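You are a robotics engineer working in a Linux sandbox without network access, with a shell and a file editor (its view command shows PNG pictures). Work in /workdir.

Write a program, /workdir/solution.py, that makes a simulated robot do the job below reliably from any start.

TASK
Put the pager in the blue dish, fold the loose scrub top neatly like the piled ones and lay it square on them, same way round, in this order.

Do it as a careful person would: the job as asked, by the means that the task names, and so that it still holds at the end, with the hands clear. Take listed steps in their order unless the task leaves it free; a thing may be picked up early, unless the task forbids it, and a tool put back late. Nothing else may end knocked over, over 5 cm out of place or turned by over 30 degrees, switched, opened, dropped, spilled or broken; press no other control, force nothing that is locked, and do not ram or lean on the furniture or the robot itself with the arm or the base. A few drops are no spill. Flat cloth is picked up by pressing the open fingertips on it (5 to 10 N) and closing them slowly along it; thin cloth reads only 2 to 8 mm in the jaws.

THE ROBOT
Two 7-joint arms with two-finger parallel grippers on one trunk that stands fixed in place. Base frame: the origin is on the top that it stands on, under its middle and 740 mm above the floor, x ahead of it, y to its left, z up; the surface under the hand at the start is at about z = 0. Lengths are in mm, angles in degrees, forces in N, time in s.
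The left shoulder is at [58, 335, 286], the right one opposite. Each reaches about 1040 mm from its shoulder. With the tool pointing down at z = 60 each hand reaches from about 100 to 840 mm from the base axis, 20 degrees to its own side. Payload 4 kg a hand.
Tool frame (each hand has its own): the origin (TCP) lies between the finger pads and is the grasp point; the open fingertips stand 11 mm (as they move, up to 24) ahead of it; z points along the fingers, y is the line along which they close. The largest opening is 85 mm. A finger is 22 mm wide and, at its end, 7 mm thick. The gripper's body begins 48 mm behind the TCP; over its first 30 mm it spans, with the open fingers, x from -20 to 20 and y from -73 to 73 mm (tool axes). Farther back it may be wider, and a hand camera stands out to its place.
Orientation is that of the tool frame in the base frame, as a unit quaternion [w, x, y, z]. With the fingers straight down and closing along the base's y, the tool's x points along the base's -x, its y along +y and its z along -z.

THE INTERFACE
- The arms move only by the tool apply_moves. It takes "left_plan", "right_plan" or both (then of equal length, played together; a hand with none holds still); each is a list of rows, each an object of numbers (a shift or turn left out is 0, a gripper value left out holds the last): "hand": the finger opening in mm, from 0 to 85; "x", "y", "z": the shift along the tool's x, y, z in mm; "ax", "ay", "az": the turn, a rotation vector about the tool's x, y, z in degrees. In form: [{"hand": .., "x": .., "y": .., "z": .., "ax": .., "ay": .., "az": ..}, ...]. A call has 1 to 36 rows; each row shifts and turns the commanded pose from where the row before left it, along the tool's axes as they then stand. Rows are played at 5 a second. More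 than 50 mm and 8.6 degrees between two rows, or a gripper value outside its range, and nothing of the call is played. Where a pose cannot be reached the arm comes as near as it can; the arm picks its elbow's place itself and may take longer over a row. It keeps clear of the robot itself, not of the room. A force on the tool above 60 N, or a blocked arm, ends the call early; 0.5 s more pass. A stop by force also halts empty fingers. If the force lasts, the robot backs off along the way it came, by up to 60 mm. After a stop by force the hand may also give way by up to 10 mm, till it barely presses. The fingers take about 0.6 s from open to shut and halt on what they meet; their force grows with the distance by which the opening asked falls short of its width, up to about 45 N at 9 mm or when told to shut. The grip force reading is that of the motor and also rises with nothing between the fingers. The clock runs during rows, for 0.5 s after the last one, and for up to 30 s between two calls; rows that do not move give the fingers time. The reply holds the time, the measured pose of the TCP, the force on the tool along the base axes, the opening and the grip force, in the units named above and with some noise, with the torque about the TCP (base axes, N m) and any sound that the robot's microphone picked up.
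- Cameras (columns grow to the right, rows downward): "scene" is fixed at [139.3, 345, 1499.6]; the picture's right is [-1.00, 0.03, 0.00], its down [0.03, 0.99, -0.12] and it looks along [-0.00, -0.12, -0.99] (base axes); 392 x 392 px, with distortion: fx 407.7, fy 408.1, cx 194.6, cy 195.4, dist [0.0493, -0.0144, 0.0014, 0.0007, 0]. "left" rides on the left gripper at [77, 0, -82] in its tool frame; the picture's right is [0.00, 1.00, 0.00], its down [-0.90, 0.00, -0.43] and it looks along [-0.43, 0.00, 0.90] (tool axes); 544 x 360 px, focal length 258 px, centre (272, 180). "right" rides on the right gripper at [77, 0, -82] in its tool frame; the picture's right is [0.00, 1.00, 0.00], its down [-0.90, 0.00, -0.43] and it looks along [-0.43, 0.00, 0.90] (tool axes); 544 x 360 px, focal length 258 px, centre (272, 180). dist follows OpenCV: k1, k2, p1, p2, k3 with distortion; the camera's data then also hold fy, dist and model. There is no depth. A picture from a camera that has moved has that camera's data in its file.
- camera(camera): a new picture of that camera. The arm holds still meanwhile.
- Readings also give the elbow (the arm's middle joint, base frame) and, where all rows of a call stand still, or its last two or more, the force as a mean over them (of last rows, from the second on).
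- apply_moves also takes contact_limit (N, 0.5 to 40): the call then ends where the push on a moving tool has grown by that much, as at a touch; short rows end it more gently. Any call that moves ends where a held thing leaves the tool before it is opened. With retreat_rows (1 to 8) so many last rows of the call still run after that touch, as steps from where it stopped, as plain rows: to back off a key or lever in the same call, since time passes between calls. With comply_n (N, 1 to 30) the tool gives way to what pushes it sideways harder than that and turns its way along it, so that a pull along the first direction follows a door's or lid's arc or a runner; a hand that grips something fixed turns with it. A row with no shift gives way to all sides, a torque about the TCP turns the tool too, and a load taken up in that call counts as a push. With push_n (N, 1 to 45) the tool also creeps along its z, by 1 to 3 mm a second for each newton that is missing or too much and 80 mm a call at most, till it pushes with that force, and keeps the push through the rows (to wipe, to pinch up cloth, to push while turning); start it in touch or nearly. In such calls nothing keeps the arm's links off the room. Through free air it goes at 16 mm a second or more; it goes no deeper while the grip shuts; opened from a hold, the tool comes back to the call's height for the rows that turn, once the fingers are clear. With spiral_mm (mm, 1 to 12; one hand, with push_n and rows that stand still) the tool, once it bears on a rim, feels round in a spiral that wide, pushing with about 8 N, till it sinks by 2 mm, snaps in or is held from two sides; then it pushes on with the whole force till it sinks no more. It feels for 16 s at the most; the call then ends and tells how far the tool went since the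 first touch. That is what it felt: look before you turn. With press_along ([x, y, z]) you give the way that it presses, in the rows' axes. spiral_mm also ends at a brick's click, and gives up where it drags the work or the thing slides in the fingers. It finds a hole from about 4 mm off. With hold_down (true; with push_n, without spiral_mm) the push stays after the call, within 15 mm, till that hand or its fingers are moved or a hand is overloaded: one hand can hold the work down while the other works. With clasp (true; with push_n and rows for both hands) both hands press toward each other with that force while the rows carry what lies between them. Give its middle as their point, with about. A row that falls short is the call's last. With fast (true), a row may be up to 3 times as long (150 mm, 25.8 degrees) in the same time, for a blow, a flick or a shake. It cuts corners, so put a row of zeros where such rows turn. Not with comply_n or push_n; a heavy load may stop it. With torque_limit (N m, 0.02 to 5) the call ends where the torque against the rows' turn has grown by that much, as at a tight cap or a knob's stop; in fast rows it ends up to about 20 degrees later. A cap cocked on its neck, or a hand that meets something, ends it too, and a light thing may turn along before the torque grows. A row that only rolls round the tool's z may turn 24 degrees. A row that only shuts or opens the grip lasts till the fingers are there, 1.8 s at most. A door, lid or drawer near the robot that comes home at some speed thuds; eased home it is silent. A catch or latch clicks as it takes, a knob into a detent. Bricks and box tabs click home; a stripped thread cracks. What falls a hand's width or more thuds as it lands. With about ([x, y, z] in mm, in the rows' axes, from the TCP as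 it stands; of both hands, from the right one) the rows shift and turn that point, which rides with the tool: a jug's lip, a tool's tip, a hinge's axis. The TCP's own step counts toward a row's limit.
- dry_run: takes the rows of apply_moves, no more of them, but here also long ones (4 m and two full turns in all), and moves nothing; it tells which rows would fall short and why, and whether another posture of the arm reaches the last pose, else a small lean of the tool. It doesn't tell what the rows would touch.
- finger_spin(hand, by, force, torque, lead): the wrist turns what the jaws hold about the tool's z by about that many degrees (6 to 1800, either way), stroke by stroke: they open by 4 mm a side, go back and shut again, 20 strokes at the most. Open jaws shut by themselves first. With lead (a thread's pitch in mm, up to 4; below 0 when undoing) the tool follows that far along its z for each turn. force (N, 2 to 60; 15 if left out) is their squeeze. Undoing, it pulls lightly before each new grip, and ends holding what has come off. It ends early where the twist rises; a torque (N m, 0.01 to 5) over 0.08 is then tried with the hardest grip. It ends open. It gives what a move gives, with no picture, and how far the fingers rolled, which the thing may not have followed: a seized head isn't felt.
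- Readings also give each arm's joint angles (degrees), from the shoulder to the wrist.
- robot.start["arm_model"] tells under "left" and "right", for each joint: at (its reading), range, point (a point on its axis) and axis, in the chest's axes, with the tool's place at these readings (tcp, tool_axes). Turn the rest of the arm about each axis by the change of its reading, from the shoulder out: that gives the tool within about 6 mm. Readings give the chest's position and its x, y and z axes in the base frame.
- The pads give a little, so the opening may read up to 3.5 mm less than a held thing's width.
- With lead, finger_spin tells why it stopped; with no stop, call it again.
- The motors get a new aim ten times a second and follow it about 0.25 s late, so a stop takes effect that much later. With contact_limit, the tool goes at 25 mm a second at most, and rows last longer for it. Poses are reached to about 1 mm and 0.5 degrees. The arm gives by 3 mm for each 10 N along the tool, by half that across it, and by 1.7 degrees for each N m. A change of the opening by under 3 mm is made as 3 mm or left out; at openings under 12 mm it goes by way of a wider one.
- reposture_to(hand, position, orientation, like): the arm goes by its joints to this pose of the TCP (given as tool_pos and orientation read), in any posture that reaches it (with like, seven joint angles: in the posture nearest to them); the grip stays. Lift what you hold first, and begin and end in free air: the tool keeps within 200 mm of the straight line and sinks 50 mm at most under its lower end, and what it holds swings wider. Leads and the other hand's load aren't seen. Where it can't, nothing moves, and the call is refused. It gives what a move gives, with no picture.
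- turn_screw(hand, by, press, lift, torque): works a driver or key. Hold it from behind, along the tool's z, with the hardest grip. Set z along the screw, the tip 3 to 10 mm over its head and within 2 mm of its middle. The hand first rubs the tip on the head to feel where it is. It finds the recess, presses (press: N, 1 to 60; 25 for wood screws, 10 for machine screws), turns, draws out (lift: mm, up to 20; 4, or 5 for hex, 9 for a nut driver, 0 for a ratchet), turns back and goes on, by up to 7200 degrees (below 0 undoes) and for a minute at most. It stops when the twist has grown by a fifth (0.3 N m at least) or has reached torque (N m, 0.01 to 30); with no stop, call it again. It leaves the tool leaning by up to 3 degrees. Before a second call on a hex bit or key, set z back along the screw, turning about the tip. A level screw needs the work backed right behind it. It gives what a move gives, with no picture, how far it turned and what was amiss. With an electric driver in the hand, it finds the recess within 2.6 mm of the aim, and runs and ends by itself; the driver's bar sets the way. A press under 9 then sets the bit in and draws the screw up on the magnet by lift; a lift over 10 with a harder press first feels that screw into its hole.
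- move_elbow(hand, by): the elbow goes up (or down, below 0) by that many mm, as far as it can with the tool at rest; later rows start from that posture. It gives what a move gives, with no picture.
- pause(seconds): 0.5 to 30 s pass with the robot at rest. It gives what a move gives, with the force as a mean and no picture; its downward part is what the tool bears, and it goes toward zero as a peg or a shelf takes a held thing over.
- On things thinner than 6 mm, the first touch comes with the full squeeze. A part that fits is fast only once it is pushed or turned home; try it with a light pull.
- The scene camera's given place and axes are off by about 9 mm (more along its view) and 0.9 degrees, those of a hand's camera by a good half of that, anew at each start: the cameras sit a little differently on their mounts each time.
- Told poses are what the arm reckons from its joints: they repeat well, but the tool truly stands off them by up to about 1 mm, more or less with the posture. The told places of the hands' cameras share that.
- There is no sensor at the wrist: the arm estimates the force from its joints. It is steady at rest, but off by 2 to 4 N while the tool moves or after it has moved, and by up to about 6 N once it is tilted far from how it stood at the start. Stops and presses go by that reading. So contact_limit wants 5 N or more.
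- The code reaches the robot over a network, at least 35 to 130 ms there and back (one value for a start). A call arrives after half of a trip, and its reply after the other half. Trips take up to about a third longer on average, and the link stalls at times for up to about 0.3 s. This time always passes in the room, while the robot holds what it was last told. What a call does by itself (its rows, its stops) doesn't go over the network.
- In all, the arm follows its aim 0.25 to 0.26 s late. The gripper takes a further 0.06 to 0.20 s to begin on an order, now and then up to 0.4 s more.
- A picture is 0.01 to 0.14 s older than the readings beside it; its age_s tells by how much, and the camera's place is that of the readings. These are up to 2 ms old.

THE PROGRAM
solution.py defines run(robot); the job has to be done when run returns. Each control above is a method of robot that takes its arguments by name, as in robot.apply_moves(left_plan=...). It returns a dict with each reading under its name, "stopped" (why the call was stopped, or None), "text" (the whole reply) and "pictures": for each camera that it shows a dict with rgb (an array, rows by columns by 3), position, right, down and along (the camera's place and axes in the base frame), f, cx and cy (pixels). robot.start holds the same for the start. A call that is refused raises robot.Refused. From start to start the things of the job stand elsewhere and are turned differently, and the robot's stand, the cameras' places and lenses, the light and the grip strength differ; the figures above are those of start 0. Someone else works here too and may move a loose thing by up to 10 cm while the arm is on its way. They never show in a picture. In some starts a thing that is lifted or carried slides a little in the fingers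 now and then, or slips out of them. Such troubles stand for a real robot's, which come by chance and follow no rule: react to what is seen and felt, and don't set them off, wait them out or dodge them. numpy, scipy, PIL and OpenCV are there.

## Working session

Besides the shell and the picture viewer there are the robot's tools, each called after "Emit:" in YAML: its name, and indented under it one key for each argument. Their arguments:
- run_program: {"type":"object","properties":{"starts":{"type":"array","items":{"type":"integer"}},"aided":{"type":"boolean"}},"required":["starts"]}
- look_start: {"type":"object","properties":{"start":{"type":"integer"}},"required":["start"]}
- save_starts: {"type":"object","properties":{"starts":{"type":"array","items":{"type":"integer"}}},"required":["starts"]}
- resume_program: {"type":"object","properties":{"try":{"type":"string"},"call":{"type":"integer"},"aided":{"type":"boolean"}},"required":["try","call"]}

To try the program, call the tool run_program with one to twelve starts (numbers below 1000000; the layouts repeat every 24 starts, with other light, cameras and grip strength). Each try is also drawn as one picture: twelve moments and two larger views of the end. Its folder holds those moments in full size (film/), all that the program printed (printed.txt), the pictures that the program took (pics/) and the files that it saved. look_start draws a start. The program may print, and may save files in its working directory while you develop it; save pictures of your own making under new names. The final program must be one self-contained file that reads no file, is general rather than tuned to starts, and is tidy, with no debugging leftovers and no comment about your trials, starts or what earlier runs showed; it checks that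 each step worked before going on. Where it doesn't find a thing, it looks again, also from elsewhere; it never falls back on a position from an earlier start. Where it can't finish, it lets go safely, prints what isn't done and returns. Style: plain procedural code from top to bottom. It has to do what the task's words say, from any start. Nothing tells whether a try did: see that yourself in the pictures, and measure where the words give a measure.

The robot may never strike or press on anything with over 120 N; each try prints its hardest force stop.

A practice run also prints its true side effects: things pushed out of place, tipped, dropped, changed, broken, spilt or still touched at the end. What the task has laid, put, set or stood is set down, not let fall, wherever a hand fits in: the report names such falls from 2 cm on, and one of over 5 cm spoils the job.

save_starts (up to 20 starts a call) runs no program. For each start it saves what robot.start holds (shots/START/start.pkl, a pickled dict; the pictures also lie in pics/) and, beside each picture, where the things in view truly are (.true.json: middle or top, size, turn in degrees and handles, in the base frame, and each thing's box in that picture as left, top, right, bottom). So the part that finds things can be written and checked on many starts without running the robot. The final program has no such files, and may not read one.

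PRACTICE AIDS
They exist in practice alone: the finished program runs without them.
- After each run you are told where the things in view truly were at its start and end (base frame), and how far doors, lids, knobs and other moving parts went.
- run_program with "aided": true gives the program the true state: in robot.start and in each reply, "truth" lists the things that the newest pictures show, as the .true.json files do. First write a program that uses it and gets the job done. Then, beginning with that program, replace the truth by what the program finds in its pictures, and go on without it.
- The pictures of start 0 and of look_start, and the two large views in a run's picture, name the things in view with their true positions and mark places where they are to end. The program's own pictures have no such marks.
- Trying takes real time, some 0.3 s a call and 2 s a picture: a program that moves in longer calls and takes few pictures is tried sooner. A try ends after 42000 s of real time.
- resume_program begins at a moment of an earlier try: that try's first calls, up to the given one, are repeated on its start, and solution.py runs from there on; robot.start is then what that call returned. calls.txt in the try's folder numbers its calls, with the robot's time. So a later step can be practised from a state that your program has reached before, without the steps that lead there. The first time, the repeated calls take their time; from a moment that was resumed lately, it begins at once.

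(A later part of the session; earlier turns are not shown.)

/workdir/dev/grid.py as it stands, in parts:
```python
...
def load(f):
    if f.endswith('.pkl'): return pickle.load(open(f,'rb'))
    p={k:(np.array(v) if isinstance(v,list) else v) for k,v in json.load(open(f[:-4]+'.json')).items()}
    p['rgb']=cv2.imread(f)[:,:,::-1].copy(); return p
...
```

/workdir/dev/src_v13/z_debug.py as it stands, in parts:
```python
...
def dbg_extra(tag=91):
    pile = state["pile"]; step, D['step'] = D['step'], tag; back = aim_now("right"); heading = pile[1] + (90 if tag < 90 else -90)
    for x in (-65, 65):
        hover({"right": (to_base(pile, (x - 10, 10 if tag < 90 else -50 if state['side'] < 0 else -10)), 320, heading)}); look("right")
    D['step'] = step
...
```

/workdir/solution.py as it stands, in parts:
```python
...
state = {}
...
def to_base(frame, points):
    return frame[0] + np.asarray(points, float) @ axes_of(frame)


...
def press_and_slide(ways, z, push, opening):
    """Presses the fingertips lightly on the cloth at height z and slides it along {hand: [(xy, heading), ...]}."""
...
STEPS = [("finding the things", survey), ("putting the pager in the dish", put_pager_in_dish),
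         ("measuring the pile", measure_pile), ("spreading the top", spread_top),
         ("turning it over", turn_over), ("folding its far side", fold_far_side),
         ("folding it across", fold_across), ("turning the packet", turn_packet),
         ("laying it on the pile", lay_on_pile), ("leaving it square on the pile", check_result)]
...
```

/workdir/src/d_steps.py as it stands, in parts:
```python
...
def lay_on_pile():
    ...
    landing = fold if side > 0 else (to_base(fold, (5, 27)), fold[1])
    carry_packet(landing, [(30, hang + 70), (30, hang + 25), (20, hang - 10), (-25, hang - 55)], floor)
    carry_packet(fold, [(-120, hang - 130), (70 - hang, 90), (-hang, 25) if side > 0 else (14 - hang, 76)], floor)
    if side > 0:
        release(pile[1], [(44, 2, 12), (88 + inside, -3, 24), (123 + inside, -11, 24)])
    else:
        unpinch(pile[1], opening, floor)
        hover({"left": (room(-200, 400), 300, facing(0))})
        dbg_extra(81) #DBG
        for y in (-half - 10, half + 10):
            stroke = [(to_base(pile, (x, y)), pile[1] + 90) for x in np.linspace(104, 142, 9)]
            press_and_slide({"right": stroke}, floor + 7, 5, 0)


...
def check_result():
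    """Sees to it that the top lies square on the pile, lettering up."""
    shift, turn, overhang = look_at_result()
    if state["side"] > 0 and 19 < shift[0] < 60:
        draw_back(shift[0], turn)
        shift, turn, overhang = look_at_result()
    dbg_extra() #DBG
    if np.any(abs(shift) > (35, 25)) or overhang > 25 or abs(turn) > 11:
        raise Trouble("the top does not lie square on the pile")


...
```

View /workdir/dev/t.png

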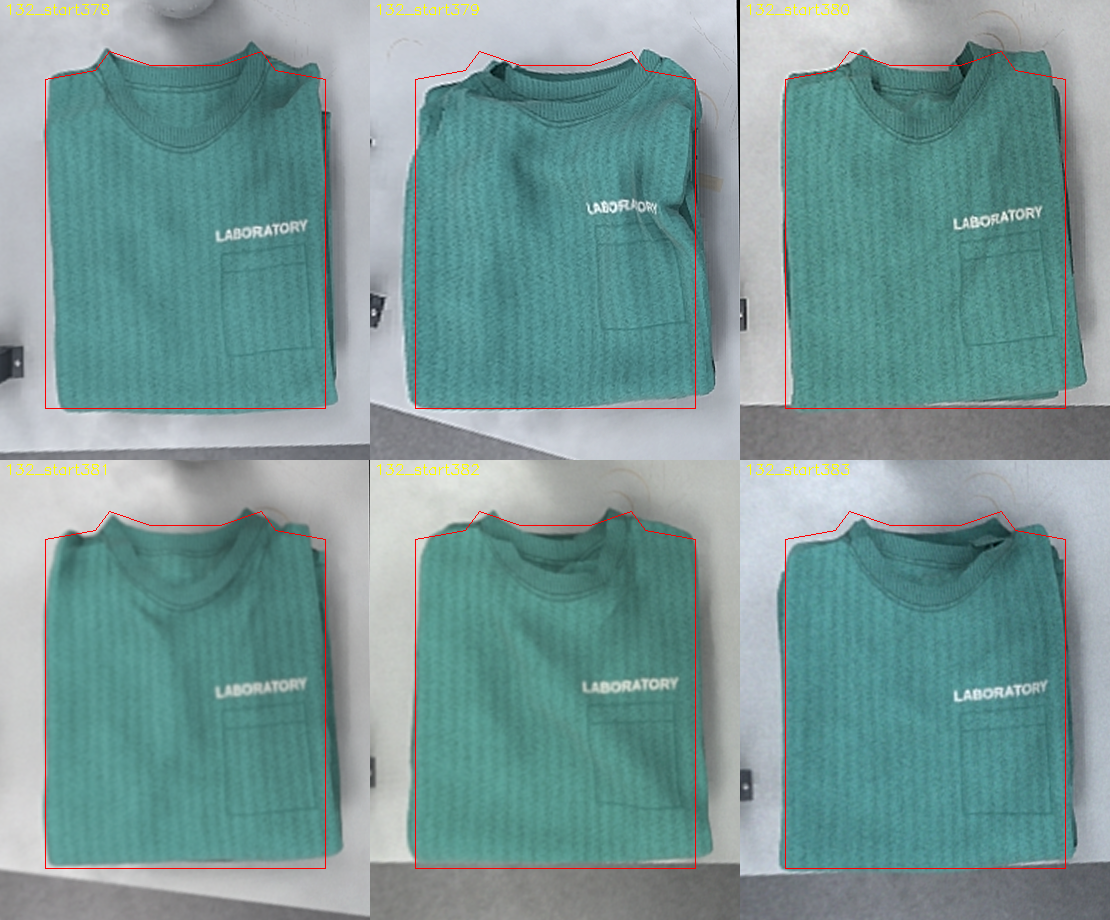

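```bash
cd /workdir; nproc; cat dev/x_361f.py; cat src/z_debug.py; tail -32 runs/132_start379/calls.txt | cut -c1-150; cat dev/exp.sh; cat dev/hmap.py | head -40
```

```text
2
RESUME = ('122_start361', 8)
def dbg_extra(): pass
def x_step():
    pile = state["pile"] = (np.array([379., -333.]), 183.3)
    state["bare pile as seen"] = (to_base(pile, (0, -3)), 183.5)
    release(pile[1], [(44, -5, 12), (110, -9, 24), (145, -14, 24)])
    hover({h: (to_base(pile, (90, y)), 170, pile[1] + 90) for h, y in zip(HANDS, (-100, 100))})
    press_and_slide({h: [(to_base(pile, (x, y)), pile[1] + 90) for x in np.linspace(85, 85 + d, 9)] for h, y, d in zip(HANDS, (-100, 100), (45, 58))}, 69, 4, 0)
STEPS[8] = ("x", x_step)


# dev only
import os, pickle, time
np.set_printoptions(precision=1, suppress=True, linewidth=200)
RESUME = None  #RESUME
STOP = 99
D = {"t0": time.time(), "n": 0, "truth": None}
def fmt(a):
    if isinstance(a, (float, np.floating)): return '%.4g' % a
    if isinstance(a, dict): return '{' + ', '.join(f'{k}: {fmt(v)}' for k, v in a.items()) + '}'
    if isinstance(a, (list, tuple)): return '(' + ' '.join(map(fmt, a)) + ')'
    return str(a)
def dbg(*a):
    with open('log.txt', 'a') as f: print(*map(fmt, a), file=f)
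def dbg_status(tag):
    r = state["reply"]
    dbg(' ', tag, 't=%.0f/%.0f' % (r['time_s'], time.time() - D['t0']), r['stopped'] and 'STOP' or '', *[f"|{h[0]} {[round(v) for v in r[h+'_tool_pos']]} w{r[h+'_width']} F{[round(v) for v in r[h+'_contact_force']]} j3={round(r[h+'_joint angles'][2])}" for h in HANDS])
def dbg_call(paths, first, options):
    if state["reply"]["stopped"]: dbg('   STOPPED', state["reply"]["stopped"][:90])
    for h, p in paths.items():
        t = p[min(len(p), first + 36) - 1]; pos, R = pose_of(h)
        e = norm(pos - pose_at(t)[0]); a = np.degrees(Rotation.from_matrix(R.T @ orientation(t[3], t[4:])).magnitude())
        if (e > 6.5 or a > 2.5) and not options: dbg('   SHORT', h, round(e, 1), round(a, 1), t.round(), reading(h, 'joint angles'))
def dbg_truth():
    for t in D["truth"] or []:
        if t['name'] == 'teal scrub top' and t['centre'] != D.get('last'):
            f = lambda a: [int(v) for v in a]; c = t['own_corners']; D['last'] = t['centre']
            dbg('   TRUE H-', f(c[0]), 'H+', f(c[1]), 'T+', f(c[2]), 'T-', f(c[3]), 'neck', f(t['neck']), 'top', t['top_z'])
            if D['step'] >= 8:
                fr = state['packet'] if t['centre'][2] < 40 else state['pile']
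                if D['step'] == 9 or t['centre'][2] < 40: dbg('   CORNERS', [tuple(f(to_local(fr, q[:2]))) + (int(q[2]),) for q in t['corners']], 'neck', f(to_local(fr, t['neck'][:2])), 'H', [f(to_local(fr, q[:2])) for q in c[:2]], t['lies_open'])
def dbg_look(hand, picture):
    dbg_truth()
    pickle.dump((picture, pose_of(hand), reading(hand, 'width'), state["mount errors"][hand]), open('look%02d_%d_%s.pkl' % (D['n'], D['step'], hand[0]), 'wb')); D['n'] += 1
def dbg_peek():
    for hand in HANDS:
        p = state["robot"].camera(camera=hand)["pictures"][hand]; dbg_truth()
        cv2.imwrite('peek%02d_%d_%s.png' % (D['n'], D['step'], hand[0]), p['rgb'][:, :, ::-1]); D['n'] += 1
class Spy:
    def __init__(s, robot): s.robot = robot; s.Refused = robot.Refused; s.calls = 0
    def __getattr__(s, name):
        def call(**k):
            s.calls += 1; r = getattr(s.robot, name)(**k)
            if name == 'camera': D["truth"] = r.get('truth')
            return r
        return call
def dbg_begin(robot):
    state["robot"] = Spy(robot)
    if not RESUME or robot.start.get('time_s', 9) < 1: return 0
    state.update(pickle.load(open(f'/workdir/runs/{RESUME[0]}/state{RESUME[1]}.pk', 'rb')))
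    state["reply"] = robot.start if 'left_tool_pos' in robot.start else robot.pause(seconds=0.5)
    return RESUME[1]
def dbg_step(index, first):
    if index < first or index > STOP: return True
    D['step'] = index
    pickle.dump({k: v for k, v in state.items() if k not in ('robot', 'reply', 'pictures', 'pinches')}, open(f'state{index}.pk', 'wb'))
    dbg('==', index, STEPS[index][0], 'calls', state["robot"].calls, 't=%.0f/%.0f' % (state["reply"]['time_s'], time.time() - D['t0']))
def dbg_extra(tag=91):
    pile = state["pile"]; step, D['step'] = D['step'], tag; back = aim_now("right"); heading = pile[1] + (90 if tag < 90 else -90)
    for x in (-65, 65):
        hover({"right": (to_base(pile, (x - 10, 10 if tag < 90 else -50 if state['side'] < 0 else -10)), 320, heading)}); look("right")
    D['step'] = step
def dbg_packet(): pass
84 194.2 s apply_moves
85 194.3 s camera
86 199.9 s apply_moves
87 199.9 s camera
88 200.0 s camera
89 201.6 s reposture_to
90 207.7 s apply_moves
91 207.8 s camera
92 207.9 s camera
93 209.7 s apply_moves
94 213.5 s apply_moves
95 215.8 s apply_moves
96 219.1 s apply_moves
97 220.5 s apply_moves
98 224.1 s apply_moves
99 226.8 s apply_moves
100 230.3 s apply_moves
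101 232.6 s apply_moves
102 236.0 s apply_moves
103 239.6 s apply_moves
104 241.3 s apply_moves
105 245.3 s apply_moves
106 247.0 s apply_moves
107 248.3 s apply_moves
108 251.2 s apply_moves
109 252.2 s apply_moves
110 253.9 s apply_moves
111 255.2 s apply_moves
112 258.2 s apply_moves
113 259.1 s apply_moves
114 264.7 s apply_moves
115 264.7 s camera
#!/bin/bash
# exp.sh file : sources + experiment file -> solution.py
cd /workdir; cat src/[a-z]_*.py "$1" > solution.py; python3 -m py_compile solution.py && echo built
"""height.py RUN.. -> dev/h.png : stereo height map (mm above the pile) from the last two step-9 looks"""
exec(open('/workdir/dev/off.py').read())
ims=[]
for run,tag in [(r,t) for r in sys.argv[1:] for t in sorted({f.split('_')[-2] for f in glob.glob(f'/workdir/runs/{r}/look*_[89][0-9]_r.pkl')})]:
    st=pickle.load(open(f'/workdir/runs/{run}/state9.pk','rb')); pile=st['pile']; z0=st['pile height']
    P=[lookpic(f) for f in sorted(glob.glob(f'/workdir/runs/{run}/look*_{tag}_r.pkl'))[-2:]]
    X,Y=np.meshgrid(np.arange(230,-230,-1.),np.arange(185,-185,-1.),indexing='ij'); cells=to_base(pile,np.stack([X,Y],-1))
    zs=np.arange(-12,70,1.5); S=[]; G=[]
    for z in zs:
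        I=[]
        for p in P:
            px=project(p,np.concatenate([cells,np.full(X.shape+(1,),float(z+z0))],-1)).astype('f4')
            g=cv2.remap(np.log(p['rgb'].astype('f4').mean(2)+10),px[...,0],px[...,1],cv2.INTER_CUBIC); I.append(g-cv2.GaussianBlur(g,(0,0),5))
        G.append(cv2.remap(P[1]['rgb'],px[...,0],px[...,1],cv2.INTER_CUBIC))
        b=lambda a: cv2.GaussianBlur(a,(0,0),7)
        S.append(cv2.GaussianBlur(b(I[0]*I[1])/np.sqrt(b(I[0]**2)*b(I[1]**2)+1e-9),(0,0),2))
    S=np.array(S); k=S.argmax(0); H=zs[k]; ok=S.max(0)>.35
    ortho=np.take_along_axis(np.array(G),k[None,...,None],0)[0]
    inner=(abs(Y)<125)&(X>-165)&(X<130)&ok
    print(run,tag,'height pct 5/50/95/99',np.percentile(H[inner],[5,50,95,99]),'std %.1f'%H[inner].std())
    im=cv2.applyColorMap(np.clip(H*255/50,0,255).astype('u1'),cv2.COLORMAP_JET); im[~ok]=0
    pts=np.array([[185-y,230-x] for x,y in PILE_OUTLINE]).astype('i4'); cv2.polylines(im,[pts],False,(255,255,255),1)
    for h in range(0,51,10): cv2.putText(im,str(h),(4+h*5,452),0,.5,[int(c) for c in cv2.applyColorMap(np.array([[h*255//50]],'u1'),cv2.COLORMAP_JET)[0,0]],2)
    o=np.clip(ortho*140./np.median(P[1]['rgb'][...,1][P[1]['cloth']>.5]),0,255).astype('u1')[...,::-1].copy(); p=P[1]; px=project(p,np.concatenate([cells,np.full(X.shape+(1,),float(z0+16))],-1)).astype('f4'); flat=np.clip(cv2.remap(p['rgb'],px[...,0],px[...,1],cv2.INTER_CUBIC)*140./np.median(p['rgb'][...,1][p['cloth']>.5]),0,255).astype('u1')[...,::-1].copy(); cv2.polylines(flat,[pts],False,(0,0,255),1); cv2.putText(flat,run+' '+tag,(4,14),0,.5,(0,255,255),1); ims.append(np.vstack([flat,im]))
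cv2.imwrite('/workdir/dev/t.png',np.hstack(ims))
```

```bash
cd /workdir && cat dev/restate.py; cat dev/x_307c.py; ls runs/132_start379/pics | grep png | tr '\n' ' '; python3 -c "
import pickle;s=pickle.load(open('runs/070_start307/state9.pk','rb'));print(s)"; ls runs/070_start307/*.pk
```

```text
"""restate.py RUN.. : rebuild state6.pk / state8.pk of a final-build run from its pictures (for debug resumes)"""
exec(open('/workdir/dev/off.py').read())
def pics_of(run):
    out=[]; E={'left':[],'right':[]}
    for f in sorted(glob.glob(f'/workdir/runs/{run}/pics/*.png')):
        h=f.split('_')[-1][:-4]
        if h=='scene' or '/000_' in f: continue
        p=raw(f); pose=tool_of(p)
        if len(E[h])<3:
            e=mount_error(p,pose,85.2)
            if e is not None: E[h].append(e)
        out.append((f.split('/')[-1],h,p,pose))
    return [(n,h,prepare(p,pose,85.2,np.median(E[h],0)),pose) for n,h,p,pose in out],E
def rebuild(run):
    P,E=pics_of(run); S=[P[0][2],P[1][2]]; state.clear()
    state['mount errors']=E; state['edge']=find_table_edge(S); pile=find_pile(S,(450,0),850,50) or find_pile([q[2] for q in P[2:4]],(450,0),850,50)
    for n,h,p,pose in P[2:]:
        if h=='right' and 400<pose[0][2]<470:
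            q=find_pile([p],pile[0],420,50)
            if q: pile=q; break
    set_room(state['edge'],pile); dish=find_dish(S,(450,0),850) or find_dish([q[2] for q in P[2:6]],(450,0),850)
    for n,h,p,pose in P[2:12]:
        if 200<pose[0][2]<240: dish=find_dish([p],dish[0] if dish else pose[0][:2],300) or dish
    state['dish']=dish; state['pile height']=57.5; set_lane(); state['body']=(lane(135,666),facing(90))
    return P
if __name__=='__main__' and sys.argv[0].endswith('restate.py'):
    for run in sys.argv[1:]:
        P=rebuild(run); print(run,state['lane'],state['side'],state['pile'])
        pickle.dump(dict(state),open(f'/workdir/runs/{run}/state6.pk','wb'))
        if state['side']<0: state['packet']=(room(-160,215),state['room'][1]+176)
        else: state['packet']=(room(-275,238),state['room'][1]+36)
        pickle.dump(dict(state),open(f'/workdir/runs/{run}/state8.pk','wb'))
RESUME = ('070_start307', 9)
def x_step():
    state["pinches"] = {}
    pile, floor, half, opening, length, hang = state["pile"], state["pile height"], 101.5, 85, 352, 237
    state["grips"] = {"left": (half, 42), "right": (-half, 0)}
    fold = (to_base(pile, (-5 - length / 2, 0)), pile[1] + 180)
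    carry_packet(fold, [(-120, hang - 130), (70 - hang, 90), (14 - hang, 76)], floor)
    unpinch(pile[1], opening, floor)
    hover({"left": (room(-200, 400), 300, facing(0))})
    dbg_extra(81)
    for y in (-half - 10, half + 10):
        stroke = [(to_base(pile, (x, y)), pile[1] + 90) for x in np.linspace(104, 142, 9)]
        press_and_slide({"right": stroke}, floor + 7, 5, 0)
    dbg_extra(91)
STEPS[9] = ("x", x_step)
000_left.png 000_right.png 000_scene.png 003_left.png 004_right.png 006_left.png 007_right.png 013_right.png 020_right.png 028_right.png 030_right.png 034_right.png 041_left.png 048_right.png 061_left.png 062_right.png 077_left.png 078_right.png 088_left.png 089_right.png 095_left.png 096_right.png 108_right.png 111_right.png 112_left.png 115_left.png 116_right.png 143_right.png {'mount errors': {'left': [array([ 3.51797329e+00, -3.53122047e+00,  7.80181661e+00, -7.07116213e-03]), array([ 3.027308  , -3.27611164,  7.6034516 , -0.02344364]), array([ 3.21153263, -3.24152395,  7.02156722, -0.01806447])], 'right': [array([ 1.72368956, -2.33685472,  3.32182857,  0.0447824 ]), array([ 0.65781337,  0.70690042,  5.6269662 , -0.0064231 ]), array([ 8.32469521e-01,  5.47642330e-01,  5.73796302e+00, -4.18070227e-03])]}, 'edge': (array([321.02647866, 321.02647866]), np.float64(45.0)), 'room': (array([ 799.03620389, -156.98324657]), np.float64(45.0)), 'pile': (array([ 750.21328563, -485.21827007]), np.float64(241.3545194013256)), 'dish': (array([ 47.2014389 , 164.66297913]), 54.090274810791016), 'pile height': 57.5, 'lane': (array([ 134., -492.]), -3.0), 'side': -1, 'body': (array([303.67073405, 166.02191605]), 87.0)}
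runs/070_start307/state9.pk
```

```bash
cd /workdir && python3 dev/restate.py 132_start379 && python3 - <<'E'
import pickle,numpy as np
s=pickle.load(open('runs/132_start379/state8.pk','rb')); s['pile']=(np.array([751.,-486.5]),241.2); s['bare pile as seen']=s['pile']
pickle.dump(s,open('runs/132_start379/state9.pk','wb'))
E
cat > dev/x_379a.py <<'E'
RESUME = ('132_start379', 9)
def x_step():
    pile, floor, half = state["pile"], state["pile height"], 101.5
    dbg_extra(81)
    for y in (-half - 10, half + 10):
        stroke = [(to_base(pile, (x, y)), pile[1] + 90) for x in np.linspace(104, 142, 9)]
        press_and_slide({"right": stroke}, floor + 7, 5, 0)
    dbg_extra(82)
    for y in (-70, 50):
        press_and_slide({"right": [(to_base(pile, (x, y)), pile[1] + 90) for x in np.linspace(-100, -125, 7)]}, floor + 12, 4, 0)
    dbg_extra(83)
STEPS[9] = ("x", x_step)
E
dev/exp.sh dev/x_379a.py
```

```text
132_start379 (array([ 134., -486.]), -3.0) -1 (array([ 743.8, -484.3]), np.float64(241.60683389380898))
built
```

Emit:
resume_program:
  try: "132_start379"
  call: 105
  aided: true

```text
start 379: the program ran to its end; ended at 284 s after 28 calls; force stops 0; side effects: none; picture: runs/133_start379/film.png
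truly, at the start (base frame, mm): pager middle [428.0, -456.0, 10.0], turned 155.0 degrees; dish top [46.0, 163.0, 4.0], turned 144.0 degrees; teal scrub top middle [305.0, -89.0, 7.0], its own corners (two of the hem, then the upper outer ends) [[371.0, 188.0, 2.0], [572.0, -265.0, 2.0], [575.0, -246.0, 5.0], [227.0, -84.0, 9.0]], the middle of its top edge [385.0, 88.0, 6.0], 49% lying open; folded teal scrub top middle [751.0, -487.0, 49.0], turned 151.0 degrees; folded teal scrub top middle [740.0, -487.0, 29.0], turned 152.0 degrees; folded teal scrub top middle [744.0, -497.0, 9.0], turned 149.0 degrees
truly, at the end (base frame, mm): pager middle [43.0, 165.0, 14.0], turned -36.0 degrees; dish top [46.0, 163.0, 4.0], turned 144.0 degrees; teal scrub top middle [754.0, -466.0, 73.0], its own corners (two of the hem, then the upper outer ends) [[742.0, -568.0, 73.0], [669.0, -534.0, 77.0], [762.0, -522.0, 85.0], [806.0, -533.0, 68.0]], the middle of its top edge [658.0, -610.0, 61.0], 28% lying open; folded teal scrub top middle [751.0, -487.0, 49.0], turned 151.0 degrees; folded teal scrub top middle [740.0, -487.0, 29.0], turned 152.0 degrees; folded teal scrub top middle [744.0, -497.0, 9.0], turned 149.0 degrees
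The pager is in the dish and the folded top lies on the pile.
```

```bash
cd /workdir; cp dev/final_v13.py solution.py; cut -c1-190 runs/133_start379/log.txt; timeout 100 python3 dev/hmap.py 133_start379
```

```text
== 9 x calls 0 t=245/2084
   TRUE H- (742 -566 76) H+ (672 -532 79) T+ (766 -522 86) T- (810 -530 68) neck (664 -591 61) top 107
  mount right [ 3.5 -6.6  4.7  0.2]
  mount right [ 2.9 -7.1  5.  -0.1]
  slid t=254/2149  |l [377, -10, 296] w85.2 F[1, -1, 1] j3=-3 |r [587, -555, 86] w0.0 F[2, 2, 5] j3=-5
  slid t=261/2238  |l [377, -10, 296] w85.2 F[1, -1, 1] j3=-3 |r [776, -661, 88] w0.0 F[1, 2, 3] j3=-2
   TRUE H- (740 -573 72) H+ (665 -541 75) T+ (760 -530 86) T- (806 -538 68) neck (658 -611 61) top 103
  slid t=274/2324  |l [377, -10, 296] w85.2 F[1, 0, 1] j3=-3 |r [750, -345, 90] w0.0 F[-1, -4, 4] j3=-1
  slid t=280/2392  |l [377, -10, 296] w85.2 F[1, 0, 1] j3=-3 |r [851, -402, 91] w0.0 F[-1, -2, 3] j3=5
   TRUE H- (742 -568 73) H+ (669 -534 77) T+ (762 -522 85) T- (806 -533 68) neck (658 -610 61) top 103
133_start379 81 height pct 5/50/95/99 [ 0.  19.5 37.5 42. ] std 11.6
133_start379 82 height pct 5/50/95/99 [ 7.5 22.5 37.5 40.5] std 9.1
133_start379 83 height pct 5/50/95/99 [ 7.5 22.5 36.  39. ] std 9.2
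```

View /workdir/dev/t.png

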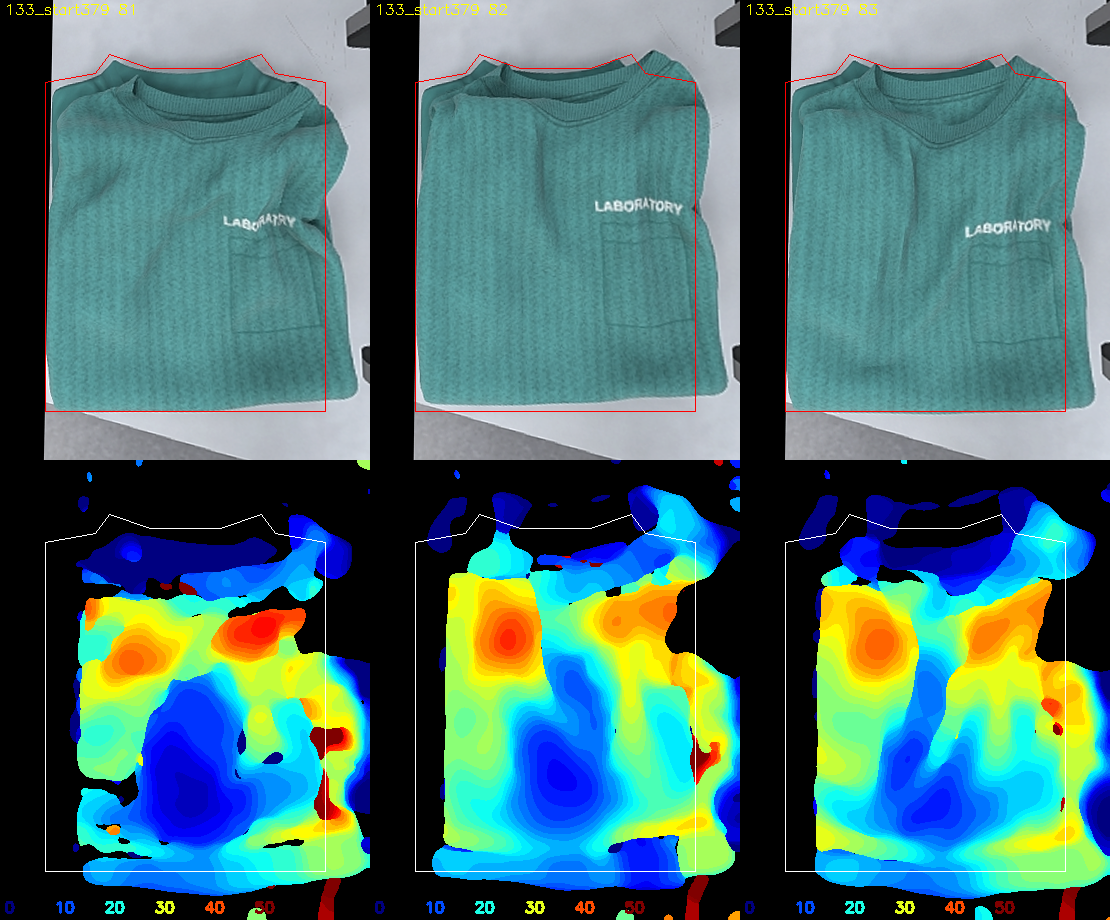

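```bash
cd /workdir && cat > dev/x_379b.py <<'E'
RESUME = ('132_start379', 9)
def x_step():
    pile, floor, half = state["pile"], state["pile height"], 101.5
    for y in (-half + 25, half - 20):
        press_and_slide({"right": [(to_base(pile, (x, y)), pile[1] + 90) for x in np.linspace(55, 67, 4)]}, floor + 9, 7, 0)
    for y in (-half - 10, half + 10):
        stroke = [(to_base(pile, (x, y)), pile[1] + 90) for x in np.linspace(104, 142, 9)]
        press_and_slide({"right": stroke}, floor + 7, 5, 0)
    dbg_extra(82)
STEPS[9] = ("x", x_step)
E
dev/exp.sh dev/x_379b.py
```

```text
built
```

Emit:
resume_program:
  try: "132_start379"
  call: 105
  aided: true

```text
start 379: the program ran to its end; ended at 276 s after 20 calls; force stops 0; side effects: none; picture: runs/134_start379/film.png
truly, at the start (base frame, mm): pager middle [428.0, -456.0, 10.0], turned 155.0 degrees; dish top [46.0, 163.0, 4.0], turned 144.0 degrees; teal scrub top middle [305.0, -89.0, 7.0], its own corners (two of the hem, then the upper outer ends) [[371.0, 188.0, 2.0], [572.0, -265.0, 2.0], [575.0, -246.0, 5.0], [227.0, -84.0, 9.0]], the middle of its top edge [385.0, 88.0, 6.0], 49% lying open; folded teal scrub top middle [751.0, -487.0, 49.0], turned 151.0 degrees; folded teal scrub top middle [740.0, -487.0, 29.0], turned 152.0 degrees; folded teal scrub top middle [744.0, -497.0, 9.0], turned 149.0 degrees
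truly, at the end (base frame, mm): pager middle [43.0, 165.0, 14.0], turned -36.0 degrees; dish top [46.0, 163.0, 4.0], turned 144.0 degrees; teal scrub top middle [747.0, -477.0, 72.0], its own corners (two of the hem, then the upper outer ends) [[740.0, -573.0, 73.0], [666.0, -548.0, 73.0], [760.0, -531.0, 86.0], [807.0, -535.0, 69.0]], the middle of its top edge [662.0, -606.0, 61.0], 28% lying open; folded teal scrub top middle [751.0, -487.0, 49.0], turned 151.0 degrees; folded teal scrub top middle [740.0, -487.0, 29.0], turned 152.0 degrees; folded teal scrub top middle [744.0, -497.0, 9.0], turned 149.0 degrees; long red sample tube middle [1020.0, -529.0, 59.0], turned 135.0 degrees; short yellow sample tube middle [1047.0, -556.0, 46.0], turned 135.0 degrees
The pager is in the dish and the folded top lies on the pile.
```

```bash
cd /workdir && cp dev/final_v13.py solution.py; cut -c1-190 runs/134_start379/log.txt; timeout 100 python3 dev/hmap.py 133_start379 134_start379
```

```text
== 9 x calls 0 t=245/3
  slid t=250/63  |l [377, -10, 296] w85.2 F[1, -1, 1] j3=-3 |r [653, -505, 93] w0.0 F[3, 3, 5] j3=-3
  slid t=256/141  |l [377, -10, 296] w85.2 F[1, -1, 1] j3=-3 |r [788, -579, 94] w0.0 F[2, 2, 6] j3=-1
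   SHORT right 9.2 0.7 [ 793. -581.  175.  -29.   13.   -6.] (-18.5 64.7 -0.5 25.1 2.8 76.7 -11.1)
  slid t=263/242  |l [377, -10, 296] w85.2 F[1, -1, 1] j3=-3 |r [585, -556, 87] w0.0 F[2, 2, 4] j3=-2
  slid t=271/338  |l [377, -10, 296] w85.2 F[1, -1, 1] j3=-3 |r [777, -660, 89] w0.0 F[0, 2, 3] j3=0
   TRUE H- (740 -573 73) H+ (666 -548 73) T+ (760 -531 86) T- (807 -535 69) neck (662 -606 61) top 102
  mount right [ 3.7 -7.   4.2  0.1]
  mount right [ 2.9 -6.8  4.5  0.1]
133_start379 81 height pct 5/50/95/99 [ 0.  19.5 37.5 42. ] std 11.6
133_start379 82 height pct 5/50/95/99 [ 7.5 22.5 37.5 40.5] std 9.1
133_start379 83 height pct 5/50/95/99 [ 7.5 22.5 36.  39. ] std 9.2
134_start379 82 height pct 5/50/95/99 [ 4.5 21.  33.  37.5] std 9.3
```

View /workdir/dev/t.png

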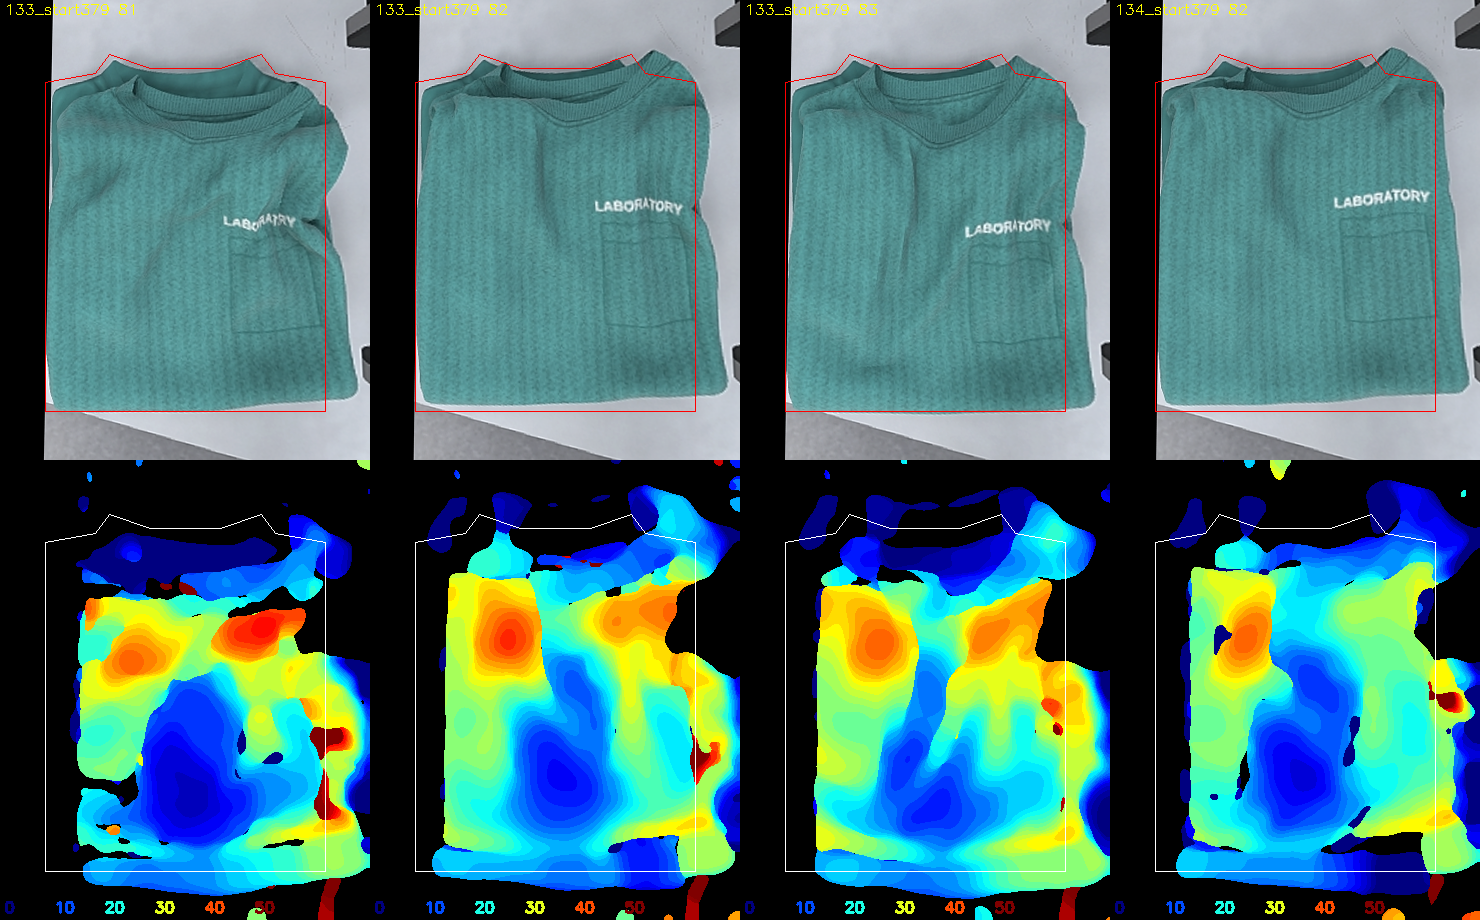

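```bash
cd /workdir && python3 - <<'E'
p='src/d_steps.py'; s=open(p).read()
s=s.replace('''        dbg_extra(81) #DBG
''','''        dbg_extra(81) #DBG
        pat = [(to_base(pile, (x, 25 - half)), pile[1] + 90) for x in np.linspace(55, 67, 4)]
        press_and_slide({"right": pat}, floor + 9, 7, 0)
''')
s=s.replace('abs(shift) > (35, 25))','abs(shift) > (35 if state["side"] > 0 else 43, 25))')
open(p,'w').write(s)
E
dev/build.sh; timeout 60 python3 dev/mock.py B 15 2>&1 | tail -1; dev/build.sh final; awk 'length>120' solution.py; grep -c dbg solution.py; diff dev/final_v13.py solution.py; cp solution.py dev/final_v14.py
```

```text
1435 solution.py
The pager is in the dish and the folded top lies on the pile.
1324 solution.py
0
1249a1250,1251
>         pat = [(to_base(pile, (x, 25 - half)), pile[1] + 90) for x in np.linspace(55, 67, 4)]
>         press_and_slide({"right": pat}, floor + 9, 7, 0)
1287c1289
<     if np.any(abs(shift) > (35, 25)) or overhang > 25 or abs(turn) > 11:
---
>     if np.any(abs(shift) > (35 if state["side"] > 0 else 43, 25)) or overhang > 25 or abs(turn) > 11:
```

Emit:
run_program:
  starts: [351,355]

```text
start 351: the program ran to its end; ended at 276 s after 116 calls; force stops 0; side effects: none; picture: runs/135_start351/film.png
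truly, at the start (base frame, mm): pager middle [455.0, -462.0, 10.0], turned -171.0 degrees; dish top [127.0, 195.0, 4.0], turned 138.0 degrees; teal scrub top middle [319.0, -69.0, 7.0], its own corners (two of the hem, then the upper outer ends) [[405.0, 202.0, 2.0], [573.0, -264.0, 2.0], [578.0, -245.0, 5.0], [242.0, -59.0, 9.0]], the middle of its top edge [412.0, 102.0, 6.0], 49% lying open; folded teal scrub top middle [725.0, -490.0, 49.0], turned 149.0 degrees; blue dish middle [127.0, 195.0, 13.0], turned 138.0 degrees; folded teal scrub top middle [715.0, -492.0, 29.0], turned 150.0 degrees; folded teal scrub top middle [719.0, -503.0, 9.0], turned 147.0 degrees
truly, at the end (base frame, mm): pager middle [127.0, 195.0, 14.0], turned 138.0 degrees; dish top [127.0, 195.0, 4.0], turned 138.0 degrees; teal scrub top middle [726.0, -477.0, 72.0], its own corners (two of the hem, then the upper outer ends) [[721.0, -579.0, 89.0], [635.0, -546.0, 74.0], [734.0, -547.0, 82.0], [808.0, -522.0, 67.0]], the middle of its top edge [650.0, -609.0, 61.0], 28% lying open; folded teal scrub top middle [725.0, -491.0, 49.0], turned 149.0 degrees; folded teal scrub top middle [715.0, -492.0, 29.0], turned 150.0 degrees; blue dish middle [127.0, 195.0, 13.0], turned 138.0 degrees; folded teal scrub top middle [719.0, -503.0, 9.0], turned 147.0 degrees
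The pager is in the dish and the folded top lies on the pile.

start 355: the program ran to its end; ended at 284 s after 123 calls; force stops 0; side effects: none; picture: runs/135_start355/film.png
truly, at the start (base frame, mm): pager middle [428.0, -456.0, 10.0], turned 155.0 degrees; dish top [46.0, 163.0, 4.0], turned 144.0 degrees; teal scrub top middle [305.0, -89.0, 7.0], its own corners (two of the hem, then the upper outer ends) [[371.0, 188.0, 2.0], [572.0, -265.0, 2.0], [575.0, -246.0, 5.0], [227.0, -84.0, 9.0]], the middle of its top edge [385.0, 88.0, 6.0], 49% lying open; folded teal scrub top middle [751.0, -487.0, 49.0], turned 151.0 degrees; folded teal scrub top middle [740.0, -487.0, 29.0], turned 152.0 degrees; folded teal scrub top middle [744.0, -497.0, 9.0], turned 149.0 degrees; blue dish middle [46.0, 163.0, 13.0], turned 144.0 degrees
truly, at the end (base frame, mm): pager middle [45.0, 167.0, 14.0], turned -36.0 degrees; dish top [46.0, 164.0, 4.0], turned 144.0 degrees; teal scrub top middle [758.0, -466.0, 73.0], its own corners (two of the hem, then the upper outer ends) [[739.0, -545.0, 88.0], [687.0, -519.0, 76.0], [769.0, -504.0, 72.0], [827.0, -525.0, 68.0]], the middle of its top edge [668.0, -617.0, 61.0], 30% lying open; folded teal scrub top middle [751.0, -487.0, 49.0], turned 151.0 degrees; folded teal scrub top middle [740.0, -487.0, 29.0], turned 152.0 degrees; folded teal scrub top middle [744.0, -497.0, 9.0], turned 149.0 degrees
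The top slipped out of the fingers; taking it anew.
The pager is in the dish and the folded top lies on the pile.
```

```bash
cd /workdir && timeout 60 python3 dev/fin.py 135_start351:725,-491,149 135_start355:751,-487,151; cmp solution.py dev/final_v14.py && echo final; grep -nE 'dbg|DBG|open\(|pickle|truth' solution.py
```

```text
135_start351 seen-true [-1.8 -8.4] 0.6
   pile x -178..176 y -141..144 | fold -177 left 138/143 right -141/-139 | L 354 W 285
   end  x -181..171 y -154..146 | fold -177 left 144/140 right -153/-142 | L 351 W 300
135_start355 seen-true [-0.5 -1.6] 0.2
   pile x -179..177 y -143..148 | fold -178 left 142/147 right -142/-140 | L 356 W 291
   end  x -191..182 y -155..160 | fold -187 left 157/150 right -150/-143 | L 372 W 315
final
```

View /workdir/dev/t.png

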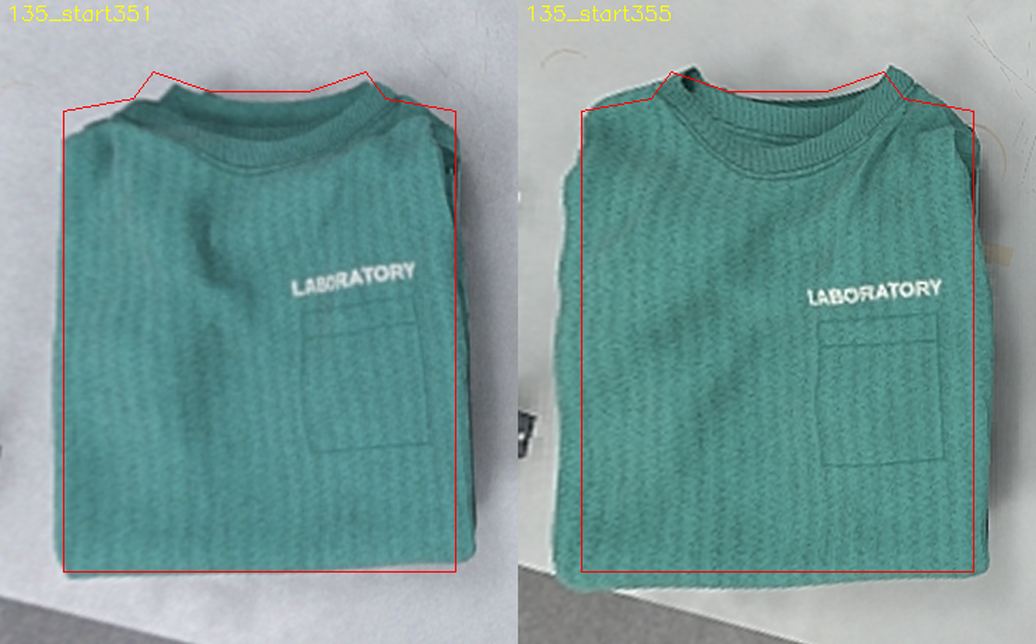

